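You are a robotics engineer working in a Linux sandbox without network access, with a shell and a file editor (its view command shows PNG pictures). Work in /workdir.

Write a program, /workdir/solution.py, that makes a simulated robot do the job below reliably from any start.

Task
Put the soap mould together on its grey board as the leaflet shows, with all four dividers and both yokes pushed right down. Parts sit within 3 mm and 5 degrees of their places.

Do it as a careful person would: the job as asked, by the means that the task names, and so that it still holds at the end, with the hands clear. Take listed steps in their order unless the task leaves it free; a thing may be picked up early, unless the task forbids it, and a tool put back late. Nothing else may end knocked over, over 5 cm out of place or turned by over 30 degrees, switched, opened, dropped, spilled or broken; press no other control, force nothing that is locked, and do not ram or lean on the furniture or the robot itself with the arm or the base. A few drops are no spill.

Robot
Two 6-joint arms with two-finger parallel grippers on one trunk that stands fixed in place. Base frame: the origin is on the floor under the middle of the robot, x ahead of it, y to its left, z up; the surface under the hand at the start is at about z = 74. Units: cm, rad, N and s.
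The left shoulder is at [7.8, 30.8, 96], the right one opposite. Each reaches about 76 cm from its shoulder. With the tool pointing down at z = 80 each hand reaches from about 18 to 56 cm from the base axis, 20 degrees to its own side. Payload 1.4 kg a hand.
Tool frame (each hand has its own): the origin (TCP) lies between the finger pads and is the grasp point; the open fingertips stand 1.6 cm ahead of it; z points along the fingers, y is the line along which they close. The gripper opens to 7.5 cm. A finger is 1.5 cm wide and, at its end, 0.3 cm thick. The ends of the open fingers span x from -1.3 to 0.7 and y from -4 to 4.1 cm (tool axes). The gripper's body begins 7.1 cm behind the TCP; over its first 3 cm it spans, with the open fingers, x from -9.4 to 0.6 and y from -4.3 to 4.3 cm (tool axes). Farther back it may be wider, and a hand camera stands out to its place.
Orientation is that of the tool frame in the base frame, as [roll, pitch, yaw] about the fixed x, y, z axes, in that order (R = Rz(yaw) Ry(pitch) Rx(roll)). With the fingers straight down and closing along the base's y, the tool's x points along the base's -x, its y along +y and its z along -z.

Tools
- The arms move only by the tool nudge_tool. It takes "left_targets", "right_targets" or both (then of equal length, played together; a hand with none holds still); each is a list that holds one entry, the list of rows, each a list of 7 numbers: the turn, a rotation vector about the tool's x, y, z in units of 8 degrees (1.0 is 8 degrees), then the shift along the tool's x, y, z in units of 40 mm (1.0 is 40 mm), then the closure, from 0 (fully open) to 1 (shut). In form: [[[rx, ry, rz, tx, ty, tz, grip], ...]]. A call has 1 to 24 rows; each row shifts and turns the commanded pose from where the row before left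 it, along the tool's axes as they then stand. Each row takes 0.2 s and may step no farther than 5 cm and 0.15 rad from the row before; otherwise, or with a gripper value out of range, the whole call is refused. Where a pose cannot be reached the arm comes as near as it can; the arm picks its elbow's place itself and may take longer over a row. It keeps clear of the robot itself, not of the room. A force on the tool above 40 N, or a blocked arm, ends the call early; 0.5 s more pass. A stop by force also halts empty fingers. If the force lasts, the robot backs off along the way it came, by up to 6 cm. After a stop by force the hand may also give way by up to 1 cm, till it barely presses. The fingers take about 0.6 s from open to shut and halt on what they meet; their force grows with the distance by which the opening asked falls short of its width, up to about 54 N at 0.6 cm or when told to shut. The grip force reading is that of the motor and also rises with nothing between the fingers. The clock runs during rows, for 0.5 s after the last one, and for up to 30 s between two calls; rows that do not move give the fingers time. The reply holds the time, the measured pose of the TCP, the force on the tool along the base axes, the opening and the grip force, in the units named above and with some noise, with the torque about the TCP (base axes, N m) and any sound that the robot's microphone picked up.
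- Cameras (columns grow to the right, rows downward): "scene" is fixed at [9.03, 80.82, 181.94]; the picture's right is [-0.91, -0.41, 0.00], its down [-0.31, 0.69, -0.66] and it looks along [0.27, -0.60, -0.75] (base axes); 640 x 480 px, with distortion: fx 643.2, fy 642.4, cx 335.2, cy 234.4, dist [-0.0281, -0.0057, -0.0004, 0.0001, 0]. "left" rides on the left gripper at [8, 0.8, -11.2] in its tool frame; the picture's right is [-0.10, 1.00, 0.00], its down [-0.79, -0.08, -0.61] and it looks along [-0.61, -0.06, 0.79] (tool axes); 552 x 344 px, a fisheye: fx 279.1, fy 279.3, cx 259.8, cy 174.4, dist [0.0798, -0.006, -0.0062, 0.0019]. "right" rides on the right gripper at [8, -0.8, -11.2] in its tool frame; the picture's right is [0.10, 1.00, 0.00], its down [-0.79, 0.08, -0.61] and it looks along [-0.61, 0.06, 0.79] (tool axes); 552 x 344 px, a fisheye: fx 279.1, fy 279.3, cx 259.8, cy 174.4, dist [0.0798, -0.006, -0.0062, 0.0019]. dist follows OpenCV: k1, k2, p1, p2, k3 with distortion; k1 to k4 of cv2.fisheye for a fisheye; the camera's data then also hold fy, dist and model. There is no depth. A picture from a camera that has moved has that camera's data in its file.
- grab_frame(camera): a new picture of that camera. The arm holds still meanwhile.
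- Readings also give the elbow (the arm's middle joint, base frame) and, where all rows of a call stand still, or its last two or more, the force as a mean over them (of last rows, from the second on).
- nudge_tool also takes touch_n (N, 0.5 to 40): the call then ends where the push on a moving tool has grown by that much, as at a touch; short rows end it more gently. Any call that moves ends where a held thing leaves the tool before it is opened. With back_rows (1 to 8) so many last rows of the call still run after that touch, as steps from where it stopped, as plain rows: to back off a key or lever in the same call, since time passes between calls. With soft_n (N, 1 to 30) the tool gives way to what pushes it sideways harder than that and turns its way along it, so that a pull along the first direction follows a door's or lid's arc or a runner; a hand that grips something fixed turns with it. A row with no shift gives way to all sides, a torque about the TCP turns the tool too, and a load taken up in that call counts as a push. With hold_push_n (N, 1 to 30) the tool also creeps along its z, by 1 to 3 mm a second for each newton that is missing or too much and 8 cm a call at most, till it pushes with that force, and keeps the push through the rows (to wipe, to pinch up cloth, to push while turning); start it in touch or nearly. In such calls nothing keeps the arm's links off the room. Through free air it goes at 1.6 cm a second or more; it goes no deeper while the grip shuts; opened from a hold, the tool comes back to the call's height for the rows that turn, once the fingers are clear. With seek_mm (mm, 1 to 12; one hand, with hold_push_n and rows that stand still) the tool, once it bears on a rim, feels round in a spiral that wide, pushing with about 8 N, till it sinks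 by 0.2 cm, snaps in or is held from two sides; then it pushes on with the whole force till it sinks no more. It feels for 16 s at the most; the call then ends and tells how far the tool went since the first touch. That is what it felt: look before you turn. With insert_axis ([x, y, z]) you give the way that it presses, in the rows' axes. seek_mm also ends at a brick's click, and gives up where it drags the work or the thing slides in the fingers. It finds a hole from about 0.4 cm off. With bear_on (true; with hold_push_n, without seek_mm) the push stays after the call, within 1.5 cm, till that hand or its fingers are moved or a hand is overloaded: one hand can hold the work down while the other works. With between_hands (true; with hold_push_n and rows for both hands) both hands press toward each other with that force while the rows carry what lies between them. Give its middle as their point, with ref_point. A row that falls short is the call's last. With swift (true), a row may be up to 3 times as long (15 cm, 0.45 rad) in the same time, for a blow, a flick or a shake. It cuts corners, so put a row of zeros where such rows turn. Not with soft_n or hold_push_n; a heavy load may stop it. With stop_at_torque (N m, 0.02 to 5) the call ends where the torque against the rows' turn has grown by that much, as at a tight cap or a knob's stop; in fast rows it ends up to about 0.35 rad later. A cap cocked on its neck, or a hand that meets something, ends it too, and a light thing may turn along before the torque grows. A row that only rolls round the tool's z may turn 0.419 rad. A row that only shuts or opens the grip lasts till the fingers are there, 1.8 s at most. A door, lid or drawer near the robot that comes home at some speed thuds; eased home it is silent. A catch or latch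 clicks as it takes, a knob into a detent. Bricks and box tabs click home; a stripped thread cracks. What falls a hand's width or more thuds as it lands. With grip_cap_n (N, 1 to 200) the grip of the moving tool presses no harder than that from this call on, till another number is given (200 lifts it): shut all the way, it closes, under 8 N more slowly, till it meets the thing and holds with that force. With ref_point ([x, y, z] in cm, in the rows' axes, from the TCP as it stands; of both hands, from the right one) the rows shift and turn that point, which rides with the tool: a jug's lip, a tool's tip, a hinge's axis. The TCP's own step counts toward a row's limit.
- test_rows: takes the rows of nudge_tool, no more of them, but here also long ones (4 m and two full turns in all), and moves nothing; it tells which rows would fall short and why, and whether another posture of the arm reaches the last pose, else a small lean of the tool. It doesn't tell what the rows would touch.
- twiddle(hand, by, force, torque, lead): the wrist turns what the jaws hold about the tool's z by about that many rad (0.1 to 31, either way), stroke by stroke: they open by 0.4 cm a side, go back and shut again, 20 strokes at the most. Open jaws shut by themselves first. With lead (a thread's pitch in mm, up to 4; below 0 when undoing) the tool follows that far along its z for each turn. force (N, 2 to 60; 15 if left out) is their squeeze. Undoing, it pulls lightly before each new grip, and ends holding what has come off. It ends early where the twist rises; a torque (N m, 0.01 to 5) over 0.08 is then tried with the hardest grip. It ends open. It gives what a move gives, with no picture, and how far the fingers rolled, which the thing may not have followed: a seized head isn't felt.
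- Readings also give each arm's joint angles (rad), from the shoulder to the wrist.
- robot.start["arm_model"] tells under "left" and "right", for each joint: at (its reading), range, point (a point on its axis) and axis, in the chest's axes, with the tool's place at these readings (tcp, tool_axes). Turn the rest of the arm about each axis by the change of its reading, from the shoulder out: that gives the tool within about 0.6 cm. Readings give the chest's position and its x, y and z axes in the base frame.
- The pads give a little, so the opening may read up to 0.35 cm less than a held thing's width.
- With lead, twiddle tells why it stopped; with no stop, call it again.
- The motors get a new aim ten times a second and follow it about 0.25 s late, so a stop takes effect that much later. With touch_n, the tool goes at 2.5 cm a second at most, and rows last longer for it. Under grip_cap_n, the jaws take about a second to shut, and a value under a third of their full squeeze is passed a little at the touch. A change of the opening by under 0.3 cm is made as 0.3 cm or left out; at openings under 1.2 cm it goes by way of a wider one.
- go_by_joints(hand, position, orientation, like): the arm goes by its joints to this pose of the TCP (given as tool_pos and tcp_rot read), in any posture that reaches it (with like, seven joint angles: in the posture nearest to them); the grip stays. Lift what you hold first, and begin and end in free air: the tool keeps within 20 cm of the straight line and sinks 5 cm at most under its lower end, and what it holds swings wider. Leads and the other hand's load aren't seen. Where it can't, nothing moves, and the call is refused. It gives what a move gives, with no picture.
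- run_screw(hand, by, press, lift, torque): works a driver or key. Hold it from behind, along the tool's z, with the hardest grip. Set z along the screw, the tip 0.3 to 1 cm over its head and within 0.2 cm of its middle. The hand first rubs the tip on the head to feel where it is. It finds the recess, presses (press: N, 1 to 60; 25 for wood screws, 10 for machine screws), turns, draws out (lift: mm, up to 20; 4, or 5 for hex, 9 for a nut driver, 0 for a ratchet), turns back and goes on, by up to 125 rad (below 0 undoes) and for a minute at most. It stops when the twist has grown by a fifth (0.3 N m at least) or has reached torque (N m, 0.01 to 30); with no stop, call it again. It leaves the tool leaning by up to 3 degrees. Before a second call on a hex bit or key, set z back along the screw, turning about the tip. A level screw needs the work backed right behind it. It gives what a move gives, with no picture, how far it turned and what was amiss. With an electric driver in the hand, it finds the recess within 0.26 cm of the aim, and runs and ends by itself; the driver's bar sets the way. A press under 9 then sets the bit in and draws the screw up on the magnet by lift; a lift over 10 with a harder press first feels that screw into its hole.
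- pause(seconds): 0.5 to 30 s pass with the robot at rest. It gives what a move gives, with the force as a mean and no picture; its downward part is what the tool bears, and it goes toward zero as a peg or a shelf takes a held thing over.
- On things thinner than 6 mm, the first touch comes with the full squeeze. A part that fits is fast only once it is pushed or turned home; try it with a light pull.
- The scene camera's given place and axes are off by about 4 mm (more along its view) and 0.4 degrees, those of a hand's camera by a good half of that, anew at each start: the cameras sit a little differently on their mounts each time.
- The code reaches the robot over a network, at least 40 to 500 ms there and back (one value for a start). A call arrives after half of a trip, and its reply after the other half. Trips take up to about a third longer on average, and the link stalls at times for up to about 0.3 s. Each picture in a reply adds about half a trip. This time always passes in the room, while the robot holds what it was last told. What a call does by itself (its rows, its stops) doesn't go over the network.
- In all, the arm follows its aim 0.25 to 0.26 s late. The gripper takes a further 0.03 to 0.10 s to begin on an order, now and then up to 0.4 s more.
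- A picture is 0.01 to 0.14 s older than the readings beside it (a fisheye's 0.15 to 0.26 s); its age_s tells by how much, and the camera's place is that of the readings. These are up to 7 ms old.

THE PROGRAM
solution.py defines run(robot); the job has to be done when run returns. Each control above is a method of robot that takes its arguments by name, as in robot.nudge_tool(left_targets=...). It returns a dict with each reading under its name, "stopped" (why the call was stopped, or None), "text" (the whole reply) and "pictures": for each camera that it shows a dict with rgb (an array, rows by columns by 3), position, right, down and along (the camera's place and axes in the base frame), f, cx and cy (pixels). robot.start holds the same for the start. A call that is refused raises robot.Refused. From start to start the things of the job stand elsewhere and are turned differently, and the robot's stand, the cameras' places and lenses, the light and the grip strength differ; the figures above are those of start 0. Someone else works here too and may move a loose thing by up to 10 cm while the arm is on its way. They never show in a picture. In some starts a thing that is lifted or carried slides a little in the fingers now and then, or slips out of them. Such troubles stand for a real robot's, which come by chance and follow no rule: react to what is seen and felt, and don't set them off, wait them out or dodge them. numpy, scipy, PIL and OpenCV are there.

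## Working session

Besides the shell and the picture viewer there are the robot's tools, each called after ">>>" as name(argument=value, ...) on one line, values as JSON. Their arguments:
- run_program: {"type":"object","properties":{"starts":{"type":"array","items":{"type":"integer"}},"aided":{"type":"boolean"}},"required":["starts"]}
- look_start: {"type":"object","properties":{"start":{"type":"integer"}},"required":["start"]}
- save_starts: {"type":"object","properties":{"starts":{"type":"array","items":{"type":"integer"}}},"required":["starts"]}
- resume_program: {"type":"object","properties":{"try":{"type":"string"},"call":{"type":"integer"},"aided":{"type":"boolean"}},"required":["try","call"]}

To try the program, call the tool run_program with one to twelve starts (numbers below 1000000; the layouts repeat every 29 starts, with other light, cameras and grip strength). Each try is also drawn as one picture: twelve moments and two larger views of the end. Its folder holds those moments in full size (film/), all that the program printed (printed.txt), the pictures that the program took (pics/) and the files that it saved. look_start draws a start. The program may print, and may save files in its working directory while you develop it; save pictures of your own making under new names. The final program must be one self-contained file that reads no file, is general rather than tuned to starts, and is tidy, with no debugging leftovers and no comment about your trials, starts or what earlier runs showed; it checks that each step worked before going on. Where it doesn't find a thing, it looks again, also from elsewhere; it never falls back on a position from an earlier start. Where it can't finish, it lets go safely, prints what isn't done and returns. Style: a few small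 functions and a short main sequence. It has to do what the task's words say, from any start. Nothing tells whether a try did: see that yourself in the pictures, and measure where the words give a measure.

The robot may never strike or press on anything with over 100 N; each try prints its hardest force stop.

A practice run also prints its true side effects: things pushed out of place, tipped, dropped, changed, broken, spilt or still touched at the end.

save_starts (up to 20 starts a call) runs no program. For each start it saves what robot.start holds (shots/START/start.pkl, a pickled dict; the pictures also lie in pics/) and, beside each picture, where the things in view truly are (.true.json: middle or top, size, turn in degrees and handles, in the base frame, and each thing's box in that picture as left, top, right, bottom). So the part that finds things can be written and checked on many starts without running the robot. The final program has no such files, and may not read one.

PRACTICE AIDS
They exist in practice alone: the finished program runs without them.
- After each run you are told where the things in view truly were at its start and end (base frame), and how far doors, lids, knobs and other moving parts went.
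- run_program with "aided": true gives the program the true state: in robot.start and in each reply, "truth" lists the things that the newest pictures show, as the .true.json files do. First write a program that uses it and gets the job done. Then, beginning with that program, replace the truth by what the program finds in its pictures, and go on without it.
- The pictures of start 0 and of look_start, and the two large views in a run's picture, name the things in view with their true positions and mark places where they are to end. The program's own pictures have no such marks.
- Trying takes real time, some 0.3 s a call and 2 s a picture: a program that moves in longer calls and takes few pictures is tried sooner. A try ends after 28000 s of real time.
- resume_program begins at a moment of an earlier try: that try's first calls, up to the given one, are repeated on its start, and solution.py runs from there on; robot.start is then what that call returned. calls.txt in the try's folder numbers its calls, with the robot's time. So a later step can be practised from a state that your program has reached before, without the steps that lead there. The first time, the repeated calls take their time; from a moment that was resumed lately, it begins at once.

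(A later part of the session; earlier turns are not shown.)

>>> run_program(starts=[227,228,229,230,231,232,233,234,235,236,237,238], aided=true)

```text
start 227: the program ran to its end; ended at 731 s after 471 calls; force stops 0; side effects: none; picture: runs/032_start227/film.png
truly, at the start (base frame, cm): mould side middle [53.9, 22.9, 76.8], turned -1.0 degrees; mould end middle [42.9, -39.1, 76.7], turned -36.0 degrees; yoke middle [63.0, 27.5, 75.5], turned -97.0 degrees; mould side middle [47.8, 14.5, 76.8], turned -180.0 degrees; mould end middle [32.2, -25.4, 76.7], turned -177.0 degrees; yoke middle [34.6, -1.4, 75.5], turned -158.0 degrees; long divider middle [57.0, -28.3, 76.9], turned 0.0 degrees; cross divider middle [57.0, -32.1, 76.9], turned -90.0 degrees; cross divider middle [57.0, -35.9, 76.9], turned -90.0 degrees; cross divider middle [57.0, -39.7, 76.9], turned -90.0 degrees; red coupling middle [35.7, 43.9, 74.9], turned 180.0 degrees; yellow coupling middle [40.7, 43.9, 74.9], turned 180.0 degrees; green coupling middle [45.7, 43.9, 74.9], turned 180.0 degrees; blue coupling middle [50.3, 43.9, 74.9], turned -180.0 degrees; scent can middle [63.7, 38.0, 83.0], turned -90.0 degrees; colour can middle [63.7, 51.0, 83.0], turned -90.0 degrees
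truly, at the end (base frame, cm): mould side middle [57.3, -6.9, 78.2], turned -90.0 degrees; mould end middle [50.5, -16.8, 78.1], turned -90.0 degrees; yoke middle [50.5, 5.2, 80.2], turned -90.0 degrees; mould side middle [43.7, -7.0, 78.2], turned 90.0 degrees; mould end middle [50.5, 2.8, 78.1], turned 90.0 degrees; yoke middle [50.5, -19.1, 80.2], turned 91.0 degrees; long divider middle [50.5, -7.0, 78.5], turned 90.0 degrees; cross divider middle [50.5, -2.5, 78.5], turned -90.0 degrees; cross divider middle [50.5, -11.6, 78.5], turned -90.0 degrees; cross divider middle [50.5, -7.0, 78.5], turned -90.0 degrees; red coupling middle [35.7, 43.9, 74.9], turned 180.0 degrees; yellow coupling middle [40.7, 43.9, 74.9], turned 180.0 degrees; green coupling middle [45.7, 43.9, 74.9], turned 180.0 degrees; blue coupling middle [50.3, 43.9, 74.9], turned -180.0 degrees; scent can middle [63.7, 38.0, 83.0], turned -90.0 degrees
Setback: the yoke is not where it was.
The mould is together.
calls 471 pictures 113 cpu 65 MB 259

start 228: the program ran to its end; ended at 816 s after 486 calls; force stops 0; side effects: none; picture: runs/032_start228/film.png
truly, at the start (base frame, cm): mould side middle [45.1, 12.2, 76.8], turned -3.0 degrees; mould end middle [35.8, -36.9, 76.7], turned -144.0 degrees; yoke middle [37.1, 31.6, 75.5], turned 61.0 degrees; mould side middle [41.7, 16.4, 76.8], turned 179.0 degrees; mould end middle [56.6, -7.6, 76.7], turned 9.0 degrees; yoke middle [33.8, -19.4, 75.5], turned 9.0 degrees; long divider middle [52.0, -28.3, 76.9], turned 0.0 degrees; cross divider middle [52.0, -32.1, 76.9], turned -90.0 degrees; cross divider middle [52.0, -35.9, 76.9], turned -90.0 degrees; cross divider middle [52.0, -39.7, 76.9], turned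 -90.0 degrees; leaflet middle [67.6, -5.0, 88.7], turned -90.0 degrees; red coupling middle [30.7, 43.9, 74.9], turned 180.0 degrees; yellow coupling middle [35.7, 43.9, 74.9], turned 180.0 degrees
truly, at the end (base frame, cm): mould side middle [52.3, -7.1, 78.2], turned -90.0 degrees; mould end middle [45.4, -16.7, 78.1], turned -90.0 degrees; yoke middle [45.5, 5.1, 80.2], turned 89.0 degrees; mould side middle [38.6, -7.0, 78.2], turned 90.0 degrees; mould end middle [45.4, 2.8, 78.1], turned 90.0 degrees; yoke middle [45.4, -19.2, 80.2], turned 90.0 degrees; long divider middle [45.4, -7.0, 78.5], turned 90.0 degrees; cross divider middle [45.4, -11.4, 78.5], turned -90.0 degrees; cross divider middle [45.4, -2.4, 78.5], turned -90.0 degrees; cross divider middle [45.4, -6.9, 78.5], turned -90.0 degrees; red coupling middle [30.7, 43.9, 74.9], turned 180.0 degrees; yellow coupling middle [35.7, 43.9, 74.9], turned 180.0 degrees; green coupling middle [40.7, 43.9, 74.9], turned 180.0 degrees; blue coupling middle [45.3, 43.9, 74.9], turned -180.0 degrees; scent can middle [58.7, 38.0, 83.0], turned -90.0 degrees; colour can middle [58.7, 51.0, 83.0], turned -90.0 degrees
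The mould is together.
calls 486 pictures 116 cpu 68 MB 294

start 229: the program ran to its end; ended at 861 s after 443 calls; force stops 0; side effects: none; picture: runs/032_start229/film.png
truly, at the start (base frame, cm): mould side middle [31.0, 11.9, 76.8], turned 6.0 degrees; mould end middle [38.7, -44.3, 76.7], turned 92.0 degrees; yoke middle [33.0, 24.7, 75.5], turned -96.0 degrees; mould side middle [31.5, 17.5, 76.8], turned 1.0 degrees; mould end middle [21.6, -28.5, 76.7], turned -8.0 degrees; yoke middle [20.9, -5.0, 75.5], turned -19.0 degrees; long divider middle [42.0, -28.3, 76.9], turned 0.0 degrees; cross divider middle [42.0, -32.1, 76.9], turned -90.0 degrees; cross divider middle [42.0, -35.9, 76.9], turned -90.0 degrees; cross divider middle [42.0, -39.7, 76.9], turned -90.0 degrees; leaflet middle [55.2, -0.2, 88.7], turned -88.0 degrees; scent can middle [48.7, 38.0, 83.0], turned -90.0 degrees; yellow coupling middle [25.7, 43.9, 74.9], turned 180.0 degrees; green coupling middle [30.7, 43.9, 74.9], turned 180.0 degrees; red coupling middle [20.7, 43.9, 74.9], turned 180.0 degrees
truly, at the end (base frame, cm): mould side middle [28.6, -7.0, 78.2], turned 90.0 degrees; mould end middle [35.4, 2.8, 78.1], turned 90.0 degrees; yoke middle [35.5, 5.3, 80.2], turned -90.0 degrees; mould side middle [42.4, -6.9, 78.2], turned -90.0 degrees; mould end middle [35.4, -16.7, 78.1], turned -90.0 degrees; yoke middle [35.5, -19.1, 80.2], turned -90.0 degrees; long divider middle [35.4, -7.0, 78.5], turned 90.0 degrees; cross divider middle [35.4, -2.4, 78.5], turned -90.0 degrees; cross divider middle [35.4, -7.0, 78.5], turned -90.0 degrees; cross divider middle [35.4, -11.4, 78.5], turned -90.0 degrees; yellow coupling middle [25.7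, 43.9, 74.9], turned 180.0 degrees; red coupling middle [20.7, 43.9, 74.9], turned 180.0 degrees; green coupling middle [30.7, 43.9, 74.9], turned 180.0 degrees; blue coupling middle [35.3, 43.9, 74.9], turned -180.0 degrees; scent can middle [48.7, 38.0, 83.0], turned -90.0 degrees; colour can middle [48.7, 51.0, 83.0], turned -90.0 degrees
Setback: the yoke is not where it was.
The mould is together.
calls 443 pictures 106 cpu 67 MB 291

start 230: the program ran to its end; ended at 839 s after 542 calls; force stops 0; side effects: none; picture: runs/032_start230/film.png
truly, at the start (base frame, cm): mould side middle [49.0, 11.8, 76.8], turned -4.0 degrees; mould end middle [33.5, -26.3, 76.7], turned 14.0 degrees; yoke middle [40.6, 32.5, 75.5], turned -68.0 degrees; mould side middle [45.7, 19.7, 76.8], turned 170.0 degrees; mould end middle [43.8, -36.3, 76.7], turned -167.0 degrees; yoke middle [33.6, -0.8, 75.5], turned -5.0 degrees; long divider middle [57.0, -28.3, 76.9], turned 0.0 degrees; cross divider middle [57.0, -32.1, 76.9], turned -90.0 degrees; cross divider middle [57.0, -35.9, 76.9], turned -90.0 degrees; cross divider middle [57.0, -39.7, 76.9], turned -90.0 degrees; red coupling middle [35.7, 43.9, 74.9], turned 180.0 degrees; yellow coupling middle [40.7, 43.9, 74.9], turned 180.0 degrees; green coupling middle [45.7, 43.9, 74.9], turned 180.0 degrees; leaflet middle [72.6, -5.0, 88.7], turned -90.0 degrees; blue coupling middle [50.3, 43.9, 74.9], turned -180.0 degrees; scent can middle [63.7, 38.0, 83.0], turned -90.0 degrees
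truly, at the end (base frame, cm): mould side middle [57.3, -6.9, 78.2], turned -90.0 degrees; mould end middle [50.4, 2.8, 78.1], turned 90.0 degrees; yoke middle [50.5, 5.2, 80.2], turned -90.0 degrees; mould side middle [43.6, -7.0, 78.2], turned 90.0 degrees; mould end middle [50.5, -16.8, 78.1], turned -90.0 degrees; yoke middle [50.4, -19.2, 80.2], turned -89.0 degrees; long divider middle [50.5, -7.0, 78.5], turned 90.0 degrees; cross divider middle [50.5, -11.4, 78.5], turned -90.0 degrees; cross divider middle [50.4, -7.0, 78.5], turned -90.0 degrees; cross divider middle [50.4, -2.4, 78.5], turned -90.0 degrees; red coupling middle [35.7, 43.9, 74.9], turned 180.0 degrees; yellow coupling middle [40.7, 43.9, 74.9], turned 180.0 degrees; green coupling middle [45.7, 43.9, 74.9], turned 180.0 degrees; blue coupling middle [50.3, 43.9, 74.9], turned -180.0 degrees; scent can middle [63.7, 38.0, 83.0], turned -90.0 degrees
The mould is together.
calls 542 pictures 121 cpu 65 MB 271

start 231: the program ran to its end; ended at 782 s after 468 calls; force stops 0; side effects: none; picture: runs/032_start231/film.png
truly, at the start (base frame, cm): mould side middle [40.7, 22.0, 76.8], turned 158.0 degrees; mould end middle [29.8, -32.5, 76.7], turned 135.0 degrees; yoke middle [39.3, 39.1, 75.5], turned -96.0 degrees; mould side middle [52.6, 30.8, 76.8], turned 0.0 degrees; mould end middle [39.7, -26.1, 76.7], turned 2.0 degrees; yoke middle [30.1, 2.5, 75.5], turned -5.0 degrees; long divider middle [52.0, -23.3, 76.9], turned 0.0 degrees; cross divider middle [52.0, -27.1, 76.9], turned -90.0 degrees; cross divider middle [52.0, -30.9, 76.9], turned -90.0 degrees; cross divider middle [52.0, -34.7, 76.9], turned -90.0 degrees; leaflet middle [64.0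, 0.4, 88.7], turned -87.0 degrees; red coupling middle [30.7, 48.9, 74.9], turned 180.0 degrees; yellow coupling middle [35.7, 48.9, 74.9], turned 180.0 degrees; scent can middle [58.7, 43.0, 83.0], turned -90.0 degrees
truly, at the end (base frame, cm): mould side middle [38.6, -1.9, 78.2], turned 90.0 degrees; mould end middle [45.5, 7.8, 78.1], turned 90.0 degrees; yoke middle [45.5, 10.3, 80.2], turned -90.0 degrees; mould side middle [52.3, -2.0, 78.2], turned -90.0 degrees; mould end middle [45.4, -11.8, 78.1], turned -90.0 degrees; yoke middle [45.5, -14.1, 80.2], turned -90.0 degrees; long divider middle [45.5, -2.1, 78.5], turned 90.0 degrees; cross divider middle [45.6, -6.5, 78.5], turned -90.0 degrees; cross divider middle [45.5, -2.0, 78.5], turned -90.0 degrees; cross divider middle [45.5, 2.5, 78.5], turned -90.0 degrees; red coupling middle [30.7, 48.9, 74.9], turned 180.0 degrees; yellow coupling middle [35.7, 48.9, 74.9], turned 180.0 degrees; green coupling middle [40.7, 48.9, 74.9], turned 180.0 degrees; blue coupling middle [45.3, 48.9, 74.9], turned -180.0 degrees; scent can middle [58.7, 43.0, 83.0], turned -90.0 degrees; colour can middle [58.7, 56.0, 83.0], turned -90.0 degrees
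The mould is together.
calls 468 pictures 107 cpu 60 MB 259

start 232: the program ran to its end; ended at 803 s after 477 calls; force stops 0; side effects: none; picture: runs/032_start232/film.png
truly, at the start (base frame, cm): mould side middle [46.1, 12.3, 76.8], turned 2.0 degrees; mould end middle [45.9, -23.4, 76.7], turned 84.0 degrees; yoke middle [44.7, 33.8, 75.5], turned -57.0 degrees; mould side middle [63.6, 22.4, 76.8], turned 8.0 degrees; mould end middle [43.5, -34.4, 76.7], turned -176.0 degrees; yoke middle [36.7, -6.4, 75.5], turned 19.0 degrees; long divider middle [57.0, -28.3, 76.9], turned 0.0 degrees; cross divider middle [57.0, -32.1, 76.9], turned -90.0 degrees; cross divider middle [57.0, -35.9, 76.9], turned -90.0 degrees; cross divider middle [57.0, -39.7, 76.9], turned -90.0 degrees; red coupling middle [35.7, 43.9, 74.9], turned 180.0 degrees; yellow coupling middle [40.7, 43.9, 74.9], turned 180.0 degrees; green coupling middle [45.7, 43.9, 74.9], turned 180.0 degrees; blue coupling middle [50.3, 43.9, 74.9], turned -180.0 degrees; scent can middle [63.7, 38.0, 83.0], turned -90.0 degrees; colour can middle [63.7, 51.0, 83.0], turned -90.0 degrees
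truly, at the end (base frame, cm): mould side middle [43.6, -7.0, 78.2], turned 90.0 degrees; mould end middle [50.5, 2.8, 78.1], turned 90.0 degrees; yoke middle [50.6, 5.2, 80.2], turned -90.0 degrees; mould side middle [57.3, -7.0, 78.2], turned -90.0 degrees; mould end middle [50.5, -16.8, 78.1], turned -90.0 degrees; yoke middle [50.5, -19.2, 80.2], turned -90.0 degrees; long divider middle [50.6, -7.1, 78.5], turned 90.0 degrees; cross divider middle [50.5, -11.5, 78.5], turned -90.0 degrees; cross divider middle [50.5, -7.1, 78.5], turned -90.0 degrees; cross divider middle [50.5, -2.5, 78.5], turned -90.0 degrees; red coupling middle [35.7, 43.9, 74.9], turned 180.0 degrees; yellow coupling middle [40.7, 43.9, 74.9], turned 180.0 degrees; green coupling middle [45.7, 43.9, 74.9], turned 180.0 degrees; blue coupling middle [50.3, 43.9, 74.9], turned -180.0 degrees; scent can middle [63.7, 38.0, 83.0], turned -90.0 degrees
The mould is together.
calls 477 pictures 113 cpu 64 MB 259

start 233: the program ran to its end; ended at 707 s after 459 calls; force stops 0; side effects: none; picture: runs/032_start233/film.png
truly, at the start (base frame, cm): mould side middle [46.1, 13.1, 76.8], turned 6.0 degrees; mould end middle [41.0, -40.5, 76.7], turned 84.0 degrees; yoke middle [43.2, 18.3, 75.5], turned -89.0 degrees; mould side middle [62.1, 25.0, 76.8], turned 6.0 degrees; mould end middle [35.3, -26.7, 76.7], turned 152.0 degrees; yoke middle [35.5, 0.3, 75.5], turned -16.0 degrees; long divider middle [57.0, -28.3, 76.9], turned 0.0 degrees; cross divider middle [57.0, -32.1, 76.9], turned -90.0 degrees; cross divider middle [57.0, -35.9, 76.9], turned -90.0 degrees; cross divider middle [57.0, -39.7, 76.9], turned -90.0 degrees; red coupling middle [35.7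, 43.9, 74.9], turned 180.0 degrees; yellow coupling middle [40.7, 43.9, 74.9], turned 180.0 degrees; green coupling middle [45.7, 43.9, 74.9], turned 180.0 degrees; blue coupling middle [50.3, 43.9, 74.9], turned -180.0 degrees; scent can middle [63.7, 38.0, 83.0], turned -90.0 degrees; colour can middle [63.7, 51.0, 83.0], turned -90.0 degrees
truly, at the end (base frame, cm): mould side middle [43.6, -7.0, 78.2], turned 90.0 degrees; mould end middle [50.5, 2.8, 78.1], turned 90.0 degrees; yoke middle [50.5, 5.2, 80.2], turned -90.0 degrees; mould side middle [57.3, -6.9, 78.2], turned -90.0 degrees; mould end middle [50.5, -16.8, 78.1], turned -90.0 degrees; yoke middle [50.4, -19.2, 80.2], turned -90.0 degrees; long divider middle [50.5, -7.0, 78.5], turned 90.0 degrees; cross divider middle [50.4, -11.4, 78.5], turned -90.0 degrees; cross divider middle [50.5, -6.9, 78.5], turned -90.0 degrees; cross divider middle [50.5, -2.4, 78.5], turned -90.0 degrees; red coupling middle [35.7, 43.9, 74.9], turned 180.0 degrees; yellow coupling middle [40.7, 43.9, 74.9], turned 180.0 degrees; green coupling middle [45.7, 43.9, 74.9], turned 180.0 degrees; blue coupling middle [50.3, 43.9, 74.9], turned -180.0 degrees; scent can middle [63.7, 38.0, 83.0], turned -90.0 degrees
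The mould is together.
calls 459 pictures 109 cpu 61 MB 268

start 234: the program ran to its end; ended at 834 s after 469 calls; force stops 0; side effects: none; picture: runs/032_start234/film.png
truly, at the start (base frame, cm): mould side middle [46.6, 33.4, 76.8], turned -7.0 degrees; mould end middle [31.0, -30.7, 76.7], turned -164.0 degrees; yoke middle [44.5, 28.5, 75.5], turned -90.0 degrees; mould side middle [42.2, 19.6, 76.8], turned -160.0 degrees; mould end middle [38.2, -34.5, 76.7], turned 13.0 degrees; yoke middle [32.8, -1.7, 75.5], turned 0.0 degrees; long divider middle [52.0, -23.3, 76.9], turned 0.0 degrees; cross divider middle [52.0, -27.1, 76.9], turned -90.0 degrees; cross divider middle [52.0, -30.9, 76.9], turned -90.0 degrees; cross divider middle [52.0, -34.7, 76.9], turned -90.0 degrees; leaflet middle [67.6, 0.0, 88.7], turned -90.0 degrees
truly, at the end (base frame, cm): mould side middle [52.3, -2.0, 78.2], turned -90.0 degrees; mould end middle [45.5, -11.7, 78.1], turned -90.0 degrees; yoke middle [45.5, 10.2, 80.2], turned -91.0 degrees; mould side middle [38.6, -1.9, 78.2], turned 90.0 degrees; mould end middle [45.4, 7.8, 78.1], turned 90.0 degrees; yoke middle [45.5, -14.2, 80.2], turned -90.0 degrees; long divider middle [45.5, -2.0, 78.5], turned 90.0 degrees; cross divider middle [45.5, -6.5, 78.5], turned -90.0 degrees; cross divider middle [45.5, -1.9, 78.5], turned -90.0 degrees; cross divider middle [45.5, 2.6, 78.5], turned -90.0 degrees; red coupling middle [30.7, 48.9, 74.9], turned -180.0 degrees; yellow coupling middle [35.7, 48.9, 74.9], turned -180.0 degrees; green coupling middle [40.7, 48.9, 74.9], turned -180.0 degrees; blue coupling middle [45.3, 48.9, 74.9], turned -180.0 degrees; scent can middle [58.7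, 43.0, 83.0], turned -90.0 degrees; colour can middle [58.7, 56.0, 83.0], turned -90.0 degrees
Setback: the right arm was stopped.
The mould is together.
calls 469 pictures 110 cpu 65 MB 293

start 235: the program ran to its end; ended at 860 s after 492 calls; force stops 0; side effects: none; picture: runs/032_start235/film.png
truly, at the start (base frame, cm): mould side middle [37.7, 14.3, 76.8], turned -2.0 degrees; mould end middle [24.0, -38.6, 76.7], turned -159.0 degrees; yoke middle [44.7, 32.0, 75.5], turned 176.0 degrees; mould side middle [40.5, 18.5, 76.8], turned 180.0 degrees; mould end middle [34.2, -34.9, 76.7], turned -11.0 degrees; yoke middle [27.2, -14.7, 75.5], turned 7.0 degrees; long divider middle [47.0, -28.3, 76.9], turned 0.0 degrees; cross divider middle [47.0, -32.1, 76.9], turned -90.0 degrees; cross divider middle [47.0, -35.9, 76.9], turned -90.0 degrees; cross divider middle [47.0, -39.7, 76.9], turned -90.0 degrees; leaflet middle [62.6, -5.0, 88.7], turned -90.0 degrees
truly, at the end (base frame, cm): mould side middle [47.3, -7.1, 78.2], turned -90.0 degrees; mould end middle [40.4, -16.8, 78.1], turned -90.0 degrees; yoke middle [40.6, 5.1, 80.2], turned 90.0 degrees; mould side middle [33.6, -7.0, 78.2], turned 90.0 degrees; mould end middle [40.5, 2.7, 78.1], turned 90.0 degrees; yoke middle [40.4, -19.3, 80.2], turned -90.0 degrees; long divider middle [40.4, -7.1, 78.5], turned 90.0 degrees; cross divider middle [40.4, -11.5, 78.5], turned -90.0 degrees; cross divider middle [40.4, -7.0, 78.5], turned -90.0 degrees; cross divider middle [40.5, -2.5, 78.5], turned -90.0 degrees; red coupling middle [25.7, 43.9, 74.9], turned 180.0 degrees; yellow coupling middle [30.7, 43.9, 74.9], turned 180.0 degrees; green coupling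 middle [35.7, 43.9, 74.9], turned 180.0 degrees; blue coupling middle [40.3, 43.9, 74.9], turned -180.0 degrees; scent can middle [53.7, 38.0, 83.0], turned -90.0 degrees; colour can middle [53.7, 51.0, 83.0], turned -90.0 degrees
The mould is together.
calls 492 pictures 116 cpu 66 MB 300

start 236: the program ran to its end; ended at 892 s after 476 calls; force stops 0; side effects: none; picture: runs/032_start236/film.png
truly, at the start (base frame, cm): mould side middle [46.2, 12.8, 76.8], turned -2.0 degrees; mould end middle [60.3, -46.2, 76.7], turned -98.0 degrees; yoke middle [42.1, 30.1, 75.5], turned -47.0 degrees; mould side middle [48.2, 18.1, 76.8], turned 176.0 degrees; mould end middle [37.4, -38.0, 76.7], turned 8.0 degrees; yoke middle [35.4, -0.8, 75.5], turned 9.0 degrees; long divider middle [57.0, -28.3, 76.9], turned 0.0 degrees; cross divider middle [57.0, -32.1, 76.9], turned -90.0 degrees; cross divider middle [57.0, -35.9, 76.9], turned -90.0 degrees; cross divider middle [57.0, -39.7, 76.9], turned -90.0 degrees; red coupling middle [35.7, 43.9, 74.9], turned 180.0 degrees; yellow coupling middle [40.7, 43.9, 74.9], turned 180.0 degrees
truly, at the end (base frame, cm): mould side middle [57.3, -7.1, 78.2], turned -90.0 degrees; mould end middle [50.4, -16.8, 78.1], turned -90.0 degrees; yoke middle [50.5, 5.1, 80.2], turned -90.0 degrees; mould side middle [43.7, -7.0, 78.2], turned 90.0 degrees; mould end middle [50.4, 2.8, 78.1], turned 89.0 degrees; yoke middle [50.5, -19.2, 80.2], turned -90.0 degrees; long divider middle [50.4, -7.1, 78.5], turned 90.0 degrees; cross divider middle [50.5, -11.5, 78.5], turned -90.0 degrees; cross divider middle [50.4, -7.0, 78.5], turned -90.0 degrees; cross divider middle [50.5, -2.6, 78.5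], turned -90.0 degrees; red coupling middle [35.7, 43.9, 74.9], turned 180.0 degrees; yellow coupling middle [40.7, 43.9, 74.9], turned 180.0 degrees; green coupling middle [45.7, 43.9, 74.9], turned 180.0 degrees; blue coupling middle [50.3, 43.9, 74.9], turned -180.0 degrees; scent can middle [63.7, 38.0, 83.0], turned -90.0 degrees
The mould is together.
calls 476 pictures 113 cpu 63 MB 289

start 237: the program ran to its end; ended at 791 s after 444 calls; force stops 0; side effects: none; picture: runs/032_start237/film.png
truly, at the start (base frame, cm): mould side middle [45.3, 13.2, 76.8], turned 8.0 degrees; mould end middle [43.2, -28.8, 76.7], turned 171.0 degrees; yoke middle [48.2, 25.8, 75.5], turned -86.0 degrees; mould side middle [50.5, 18.5, 76.8], turned 180.0 degrees; mould end middle [35.1, -32.9, 76.7], turned -177.0 degrees; yoke middle [35.3, -14.9, 75.5], turned -152.0 degrees; long divider middle [57.0, -28.3, 76.9], turned 0.0 degrees; cross divider middle [57.0, -32.1, 76.9], turned -90.0 degrees; cross divider middle [57.0, -35.9, 76.9], turned -90.0 degrees; cross divider middle [57.0, -39.7, 76.9], turned -90.0 degrees; red coupling middle [35.7, 43.9, 74.9], turned 180.0 degrees; yellow coupling middle [40.7, 43.9, 74.9], turned 180.0 degrees; green coupling middle [45.7, 43.9, 74.9], turned 180.0 degrees; leaflet middle [72.6, -5.0, 88.7], turned -90.0 degrees; blue coupling middle [50.3, 43.9, 74.9], turned -180.0 degrees
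truly, at the end (base frame, cm): mould side middle [57.4, -7.0, 78.2], turned -90.0 degrees; mould end middle [50.5, 2.8, 78.1], turned 90.0 degrees; yoke middle [50.6, 5.2, 80.2], turned -90.0 degrees; mould side middle [43.6, -7.0, 78.2], turned 90.0 degrees; mould end middle [50.5, -16.8, 78.1], turned -90.0 degrees; yoke middle [50.5, -19.2, 80.2], turned -90.0 degrees; long divider middle [50.6, -7.0, 78.5], turned 90.0 degrees; cross divider middle [50.6, -11.5, 78.5], turned -90.0 degrees; cross divider middle [50.5, -7.1, 78.5], turned -90.0 degrees; cross divider middle [50.6, -2.5, 78.5], turned -90.0 degrees; red coupling middle [35.7, 43.9, 74.9], turned 180.0 degrees; yellow coupling middle [40.7, 43.9, 74.9], turned 180.0 degrees; green coupling middle [45.7, 43.9, 74.9], turned 180.0 degrees; blue coupling middle [50.3, 43.9, 74.9], turned -180.0 degrees; scent can middle [63.7, 38.0, 83.0], turned -90.0 degrees
The mould is together.
calls 444 pictures 108 cpu 62 MB 259

start 238: the program ran to its end; ended at 730 s after 488 calls; force stops 0; side effects: none; picture: runs/032_start238/film.png
truly, at the start (base frame, cm): mould side middle [52.3, -17.3, 76.8], turned -44.0 degrees; mould end middle [11.5, -61.2, 76.7], turned -142.0 degrees; yoke middle [67.2, -11.0, 75.5], turned -36.0 degrees; mould side middle [55.9, -15.6, 76.8], turned 135.0 degrees; mould end middle [9.3, -48.3, 76.7], turned 60.0 degrees; yoke middle [32.9, -15.7, 75.5], turned 148.0 degrees; long divider middle [27.4, -53.2, 76.9], turned -45.0 degrees; cross divider middle [24.7, -55.9, 76.9], turned -135.0 degrees; cross divider middle [22.0, -58.6, 76.9], turned -135.0 degrees; cross divider middle [19.3, -61.3, 76.9], turned -135.0 degrees; leaflet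 middle [54.9, -48.3, 88.7], turned -136.0 degrees
truly, at the end (base frame, cm): mould side middle [33.0, -28.7, 78.2], turned 45.0 degrees; mould end middle [30.9, -40.5, 78.1], turned -135.0 degrees; yoke middle [46.4, -24.9, 80.2], turned -135.0 degrees; mould side middle [42.6, -38.4, 78.2], turned -135.0 degrees; mould end middle [44.7, -26.7, 78.1], turned 45.0 degrees; yoke middle [29.2, -42.2, 80.2], turned 45.0 degrees; long divider middle [37.8, -33.5, 78.5], turned 45.0 degrees; cross divider middle [34.7, -36.7, 78.5], turned -135.0 degrees; cross divider middle [37.8, -33.6, 78.5], turned -135.0 degrees; cross divider middle [41.0, -30.3, 78.5], turned -135.0 degrees; leaflet middle [54.9, -48.3, 88.7], turned -136.0 degrees
Setback: the yoke is not where it was.
Setback: the yoke is not where it was.
Setback: the yoke is not where it was.
The mould is together.
calls 488 pictures 121 cpu 66 MB 291
```

```bash
cd /workdir && ls && cat build.sh && wc -l m/*.py && grep -B4 -A6 "TROUBLE" runs/032_start238/notes.txt | head -80
```

```text
__pycache__
build.sh
m
pics
runs
shots
solution.py
src
start0
tmp
#!/bin/bash
# build.sh [final]
cd /workdir
if [ -z "$1" ]; then cat m/[a-y]_*.py tmp/devlog.py > solution.py; else cat m/[a-y]_*.py | grep -v '# dev$' > solution.py; fi
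python3 -m py_compile solution.py && wc -l solution.py
  173 m/a_geometry.py
  135 m/b_vision.py
  110 m/c_belief.py
  129 m/d_arm.py
  147 m/e_search.py
   89 m/f_world.py
  103 m/g_plan.py
  135 m/h_survey.py
  103 m/i_choice.py
  124 m/j_pick.py
  170 m/k_insert.py
   93 m/l_main.py
 1511 total
[353]   LEFT cross divider 75.0 0.72 [-0.64  0.03  0.35  0.31 -0.4  -0.12]
[353]   LEFT cross divider 135.0 0.87 [-0.81  0.48  0.23  0.01  0.15 -0.07]
[353] MOVE yoke R6.0/40 t10 shallow c11
[356]   GONE yoke 141.00988611039733 0.9318104835967378
[356] TROUBLE the yoke is not where it was
[365]   guess 12 yoke 0.0 [-12.2   -0.     4.72]
[365]   guess 6 yoke 0.0 [-12.2   -0.     4.72]
[365]   guess 3 yoke 0.0 [-12.2   -0.     4.72]
[365]   guess 12 yoke 0.0 [12.2  0.   4.7]
[365]   guess 6 yoke 0.0 [12.2  0.   4.7]
[365]   guess 3 yoke 0.0 [12.2  0.   4.7]
--
[365]   guess 6 yoke 0.88 [-37.27   5.01  -0.  ]
[365]   guess 3 yoke 0.9 [-37.22   4.99  -0.  ]
[365] MOVE yoke R6.0/35 t20 shallow c12
[368]   GONE yoke 86.68918659744153 0.9307872153898249
[368] TROUBLE the yoke is not where it was
[377]   guess 12 yoke 0.0 [-12.2   0.    4.7]
[377]   guess 6 yoke 0.0 [-12.2   0.    4.7]
[377]   guess 3 yoke 0.0 [-12.2   0.    4.7]
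[377]   guess 12 yoke 0.0 [12.2  0.   4.7]
[377]   guess 6 yoke 0.0 [12.2  0.   4.7]
[377]   guess 3 yoke 0.0 [12.2  0.   4.7]
--
[377]   guess 6 yoke 0.88 [-37.37   5.01   0.  ]
[377]   guess 3 yoke 0.86 [-37.33   4.98   0.01]
[377] MOVE yoke R6.0/35 t20 shallow c12
[380]   GONE yoke 182.6947475656893 0.54021666676653
[380] TROUBLE the yoke is not where it was
[389]   guess 12 yoke 0.0 [-12.2   0.    4.7]
[389]   guess 6 yoke 0.0 [-12.2   0.    4.7]
[389]   guess 3 yoke 0.0 [-12.2   0.    4.7]
[389]   guess 12 yoke 0.0 [12.2  0.   4.7]
[389]   guess 6 yoke 0.0 [12.2  0.   4.7]
[389]   guess 3 yoke 0.0 [12.2  0.   4.7]
```

```bash
cd /workdir && cat m/j_pick.py m/l_main.py m/f_world.py
```

```text
# ---------------------------------------------------------------- picking up

IN_HAND = spread((.2, .05, .12), (.5, 1.5, .5))
CREEP = spread((.015, .003, .015), (.02, .4, .02))
SLID = spread((.25, .01, .5), (.1, 5, .1))
SLIDES = np.array([(0, 0, 0)] + list(product(np.arange(-4, 5) / 10, np.arange(-15, 4) / 10, np.arange(-20, 21) * .7 * DEG)))


def rate_slides(world, picture, part):
    """Ways in which the held part may have slid, and how much better each explains the picture than no slide."""
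    things, eye, own = world.board + world.parts, inv(picture.pose), part.own_pose()
    slides = np.c_[SLIDES[:, :2] @ own[:3, ::2].T, np.outer(SLIDES[:, 2], (0, 1, 0))]
    edges = Edges(picture, [(t.shape, eye @ t.pose()) for t in things], [things.index(part)])
    if edges.crisp.sum() < 4:
        return slides, np.zeros(len(slides))
    tensor = edge_tensor(cv2.GaussianBlur(picture.rgb, (0, 0), .8))
    tensor /= cv2.dilate(tensor[..., 0] + tensor[..., 1], np.ones((5, 5)))[..., None] + 8**2
    uv = picture.pixels(put(eye @ part.holder.tool() @ twist(slides) @ own, edges.points[edges.crisp]))
    (nx, ny), weight = edges.normal[edges.crisp].T, edges.weight[edges.crisp]
    crosswise = abs(ny) > .7
    weight /= np.where(crosswise, max(weight @ crosswise, 8), 2 * max(weight @ ~crosswise, 8))
    support = (sample(tensor, uv) * np.c_[nx * nx, ny * ny, 2 * nx * ny]).sum(-1) @ weight
    return slides, support - support[0] - .03 * length(slides / SLID)**2


def refit_load(world, picture, part, slides):
    """Fits the held part anew from each of these slides, and keeps the fit that matches best."""
    part.loosen(SLID)
    known, trials = world.belief.x, []
    for slide in slides:
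        world.belief.x = known.copy()
        world.belief.x[part.at] += slide
        world.learn(picture, 6, 0)
        trials.append((part.match + .5 * part.end_match - .1 * length(slide[:3]), world.belief.x))
    world.belief.x = max(trials, key=lambda trial: trial[0])[1]
    world.learn(picture, 3)
    note('  SLID', (world.belief.x - known)[part.at] / spread(1, 1), len(slides), part.shown, round(part.match, 2))  # dev


def watch_tilt(world, picture, part):
    """A held cross divider is seen edge-on. Its tilt shows only in the bright line on its near top corner."""
    def row(x, point):
        return picture.pixels(put(inv(part.holder.camera(picture.q, x)) @ part.pose(x), point[None]))[..., 0, 1]

    corner = np.array([np.sign(inv(part.own_pose())[X, 3]) * CROSS.half_length, 0, CROSS.height + .03])
    strip = corner + np.array([[(0, y, z) for y in (-.1, 0, .1)] for z in np.arange(-.8, 1.9, .015)])
    red = picture.at(picture.rgb, put(part.pose(), strip))[..., 0].mean(1)
    shine = -ndimage.gaussian_filter1d(red, 4, order=2)[12:-12]
    if shine.max() > .002 * np.median(red):
        seen = row(world.belief.x, strip[12 + shine.argmax(), 1])
        note('  TILT', round(row(world.belief.x, corner) - seen, 1), round(shine.max() / np.median(red) * 16, 3))  # dev
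        if abs(row(world.belief.x, corner) - seen) > 1.5:
            part.loosen(SLID)
            world.learn(picture, 6)
        world.belief.observe(lambda x: row(x, corner) - seen, .5)


def watch_load(world, arm, touching=False):
    """Finds out how the part now sits in the fingers. In free air, a slide has to show against two backgrounds."""
    part, support = arm.load, 0
    part.loosen(CREEP * (3 if touching else 1))
    for other in world.parts:
        other.loosen(SEATED / 3 * (other.seat is not None))
    for needed in (.3,) if touching else (.2, .4):
        if needed == .4:
            arm.rise(1.5)
        picture = arm.picture()
        world.learn(picture, 12)
        slides, rating = rate_slides(world, picture, part)
        support, lost = support + rating, part.shown > 25 and (part.match < .5 or part.end_match < .3)
        note('  load', part.shown, round(part.match, 2), 'open', arm.opening, untwist(part.own_pose() @ inv(part.origin)) / spread(1, 1), round(rating.max(), 2))  # dev
        if support.max() < needed and not lost:
            break
    else:
        down = np.r_[-part.own_pose()[:3, Z], 0, 0, 0]
        refit_load(world, picture, part, [slides[support.argmax()], *np.outer((.4, .9, 1.4, 1.9, 2.5) if lost else (), down)])
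        if part.shown > 25 and part.match < .45:
            world.belief.x[part.at] = 4 * down  # the lowest that it may hang
            raise Trouble(f'the {part.shape.name} has slid too far in the fingers')
    if part.shape is CROSS:
        watch_tilt(world, picture, part)


def check_view(world, arm, sure):
    """Takes a picture with an empty hand, and forgets the loose parts that are not where they should be."""
    for part in world.parts:
        part.loosen(standing(part.shape) / (2 if part is sure else 10) if part.seat is None else SEATED / 2)
    world.learn(arm.picture(), 20)
    gone = [p for p in world.parts if p.seat is None
            and (p.match < .55 or p.end_match < .3 if p is sure else p.match < .1 and p.shown > 60)]
    for part in gone:
        note('  GONE', part.shape.name, part.shown, part.match)  # dev
        world.forget(part)
    if gone:
        raise Trouble(f'the {gone[0].shape.name} is not where it was')


def pick(world, move):
    part, arm = move.part, move.arm
    arm.gap = move.gap
    grip = part.pose() @ tipped(move.grasp, move.tip)
    call_up(world, arm, arm.joints(shift(0, 0, HOVER) @ grip))
    for _ in range(3):
        check_view(world, arm, part)
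        note('  seen', part.shown, round(part.match, 2), untwist(inv(grip) @ part.pose() @ tipped(move.grasp, move.tip)) / spread(1, 1))  # dev
        grip = part.pose() @ tipped(move.grasp, move.tip)
        if length((arm.tool() - grip)[:2, 3]) < .4:
            break
        arm.glide(shift(0, 0, HOVER) @ grip)
    arm.glide(grip, free=False)
    note('  down', untwist(inv(grip) @ arm.tool()) / spread(1, 1))  # dev
    if (arm.tool() - grip)[Z, 3] < .8:
        arm.set_gap(0)
    if abs(arm.opening + .07 - 2 * part.shape.half_width) > .2:
        arm.set_gap(move.gap)
        arm.rise(HOVER)
        raise Trouble(f'the fingers did not get hold of the {part.shape.name}')
    off = untwist(inv(grip) @ arm.tool()) * (1, 0, 1, 0, 1, 0)
    part.reset(inv(move.grasp @ twist(off)), IN_HAND, arm)
    arm.load, part.seat = part, None
    arm.rise(LIFT)
    watch_load(world, arm)


# ---------------------------------------------------------------- the job

def resting_place(world, arm, origin):
    """The nearest place to where the load came from at which the hand has room to stand it upright."""
    part = arm.load
    poses = origin @ flat(*np.array(list(product(range(-9, 10, 3), range(-10, 11, 2), (-.5, 0, .5)))).T)
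    poses = poses[feet(part.shape, poses)[..., Y].min(1) > min(TABLE_FRONT, feet(part.shape, origin)[:, Y].min() - .1)]
    poses = np.vstack([poses, shelves(world, part)])
    balls = np.vstack([hand_balls(2 * part.shape.half_width + 2, .75), load_balls(part.shape, part.origin)])
    room = clearance(world, arm, arm.joints(shift(0, 0, 1.5) @ poses @ inv(part.origin)), balls)
    return poses[np.argmax(np.minimum(room, .3) - length(untwist(inv(origin) @ poses) / spread(80, 800)))]


def free_hand(world, move, place):
    """After trouble, puts a part that is still held back in the place that it came from, or else down where it is."""
    part, arm = move.part, move.arm
    arm.read(arm.robot.pause(seconds=.7))
    note('DROPPED' if arm.opening < .15 else 'BACK', part.pose()[:3, 3], arm.opening)  # dev
    if arm.opening > .15:
        with suppress(Trouble):
            arm.rise(max(0, 8 - feet(part.shape, part.pose())[:, Z].min()))
            place = place if part.shape in DIVIDERS else resting_place(world, arm, place)
            travel(world, arm, arm.joints(shift(0, 0, LIFT) @ place @ inv(part.origin)))
            if part.shape in DIVIDERS:
                pass_ledge(world, move._replace(goal=place, seat=None), RACK_DEPTH)
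        with suppress(Trouble):
            sink(arm, part.pose(), -np.arange(.6, 30, .6), .45)
    with suppress(Trouble):
        let_go(world, arm, 2, flat(*part.pose()[:2, 3], heading(part.pose()), place[Z, 3]))


def plan(world):
    """The next move. Where there is none, all parts are looked at anew."""
    try:
        return next_move(world, due_shape(world))
    except Trouble:
        confirm(world, seated(world))
        for part in [p for p in world.parts if p.seat is None]:
            world.forget(part)
        raise


def advance(world):
    """Does the next step of the job. Tells whether the mould is complete."""
    if missing(world):
        search(world)
    if due_shape(world) is None:
        confirm(world, seated(world))
        return True
    move = plan(world)
    note(describe(move))  # dev
    origin = move.part.pose()
    try:
        pick(world, move)
        if move.seat is None:
            set_down(world, move.arm, move.goal)
        else:
            insert(world, move)
    except Trouble:
        move.part.failures.append(move)
        if move.arm.load:
            free_hand(world, move, origin)
            confirm(world, seated(world))
        raise
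    return False


def assemble(world):
    setbacks = 0
    for _ in range(30):
        try:
            if advance(world):
                return
            setbacks = 0
        except Trouble as trouble:
            note('TROUBLE', trouble)  # dev
            print(f'Setback: {trouble}.')
            setbacks += 1
            if setbacks == 6:
                break
    raise Trouble('still to be put in: ' + ', '.join(shape.name for shape in SEATS for _ in free_seats(world, shape)))


def run(robot):
    world = World(robot)
    try:
        take_stock(world)
        assemble(world)
        print('The mould is together.')
    except Trouble as trouble:
        print(f'Not done: {trouble}.')
    with suppress(Trouble):
        park(world, *world.arms)
# ---------------------------------------------------------------- the table as the robot knows it

TABLE_HEIGHT = 74
TABLE_FRONT = -14  # the table's top reaches at least this far from the board's middle
BODY = np.array([[(-15, 14.5), (-42, 42), (80, 85)], [(-15, 12), (-37, -23), (80, 100)], [(-15, 12), (23, 37), (80, 100)]])
GUARDED = np.array([(-15, 16.8), (-43.8, 43.8), (78, 85.5)])  # the robot keeps its hands out of this box
PARKED_HAND = np.array([(-10, 10), (-6, 6), (-30, 2)])
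FIELD_X, FIELD_Y, FIELD_Z = np.arange(-66, 67), np.arange(-40, 41), np.arange(46)


def box_distance(points, box):
    outside = abs(points - box.mean(1)) - (box[:, 1] - box[:, 0]) / 2
    return length(np.maximum(outside, 0)) + np.minimum(outside.max(-1), 0)


class World:
    def __init__(self, robot):
        self.belief = Belief()
        self.stand = Thing(self.belief, None, shift(0, 0, -TABLE_HEIGHT), spread((3, 3, .3), (.01, .01, 5)))
        self.arms = [Arm(robot, name, self.stand) for name in SHOULDERS]
        self.board = [Thing(self.belief, shape, np.eye(4), FIXED) for shape in (BOARD, PLATE)]
        self.parts, self.last_seen = [], []
        self.set_heights(np.full((len(FIELD_Y), len(FIELD_X)), TALLEST))

    def set_heights(self, heights):
        """Takes the heights of all that isn't part of the job, and keeps the distance to it."""
        solid = FIELD_Z < heights.T[..., None]
        self.heights = heights
        self.field = ndimage.distance_transform_edt(~solid) - ndimage.distance_transform_edt(solid) - .5

    def forget(self, part):
        self.last_seen.append(part.pose()[:3, 3])
        self.parts.remove(part)

    def distance(self, points, arm, ignore=()):
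        """From each point to the nearest thing other than this arm and its load."""
        corner = FIELD_X[0], FIELD_Y[0], 0
        room = ndimage.map_coordinates(self.field, (points - corner).T, order=1, mode='nearest')
        boxes = [(self.stand.pose(), box) for box in BODY]
        boxes += [(a.tool(a.rest), PARKED_HAND) for a in self.arms if a is not arm]
        for pose, box in boxes:
            room = np.minimum(room, box_distance(put(inv(pose), points), box))
        low = points[:, Z] < 12
        boxes = [(np.eye(4), box) for thing in self.board for box in thing.shape.boxes]
        boxes += [(p.pose(), p.shape.bounds) for p in self.parts if not p.holder and p not in ignore]
        near = [box_distance(put(inv(pose), points[low]), box) for pose, box in boxes]
        room[low] = np.min(near + [room[low], points[low, Z]], 0)
        return room

    def learn(self, picture, reach=12, trust=1., start=None):
        """Corrects the arm's model and the poses of all things in view. Tells whether the picture fitted."""
        things, belief, arm = self.board + self.parts, self.belief, picture.arm

        def poses_for(x):
            eye = inv(arm.camera(picture.q, x))
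            return np.array([eye @ t.pose(x) for t in things])

        arm.relax(picture.q)
        known = inv(belief.P)
        x, H, due, match, end_match = fit(picture, [t.shape for t in things], poses_for,
                                          belief.x if start is None else start, (belief.x, known), reach)
        for thing, *ratings in zip(things, due, match, end_match):
            thing.shown, thing.match, thing.end_match = ratings
        fitted = due @ match > max(40, .35 * due.sum())
        if fitted:
            belief.x, belief.P = x, inv(known + trust * (H - known))
        picture.pose = arm.camera(picture.q, belief.x)
        return fitted

    def find_board(self, picture, first):
        """Ties an arm to the board by a picture that shows it. The first one sets the world's axes."""
        arm, start, origin = picture.arm, self.belief.x.copy(), self.stand.origin
        picture.pose = arm.camera(picture.q, start)
        board = spot_board(picture)
        if board is None:
            return False
        away = board[:3, 3] - self.stand.pose()[:3, 3] if first else np.eye(3)[Y]
        board = board @ about(Z, np.pi * (board[:2, Y] @ away[:2] < 0))
        if first:
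            self.stand.origin = inv(board) @ origin
        else:
            root = arm.root(start)
            start[arm.footing] = untwist(twist(start[arm.footing]) @ inv(root) @ inv(board) @ root)
        arm.tied = self.learn(picture, 30, .003, start)
        if not arm.tied:
            self.stand.origin = origin
        return arm.tied
```

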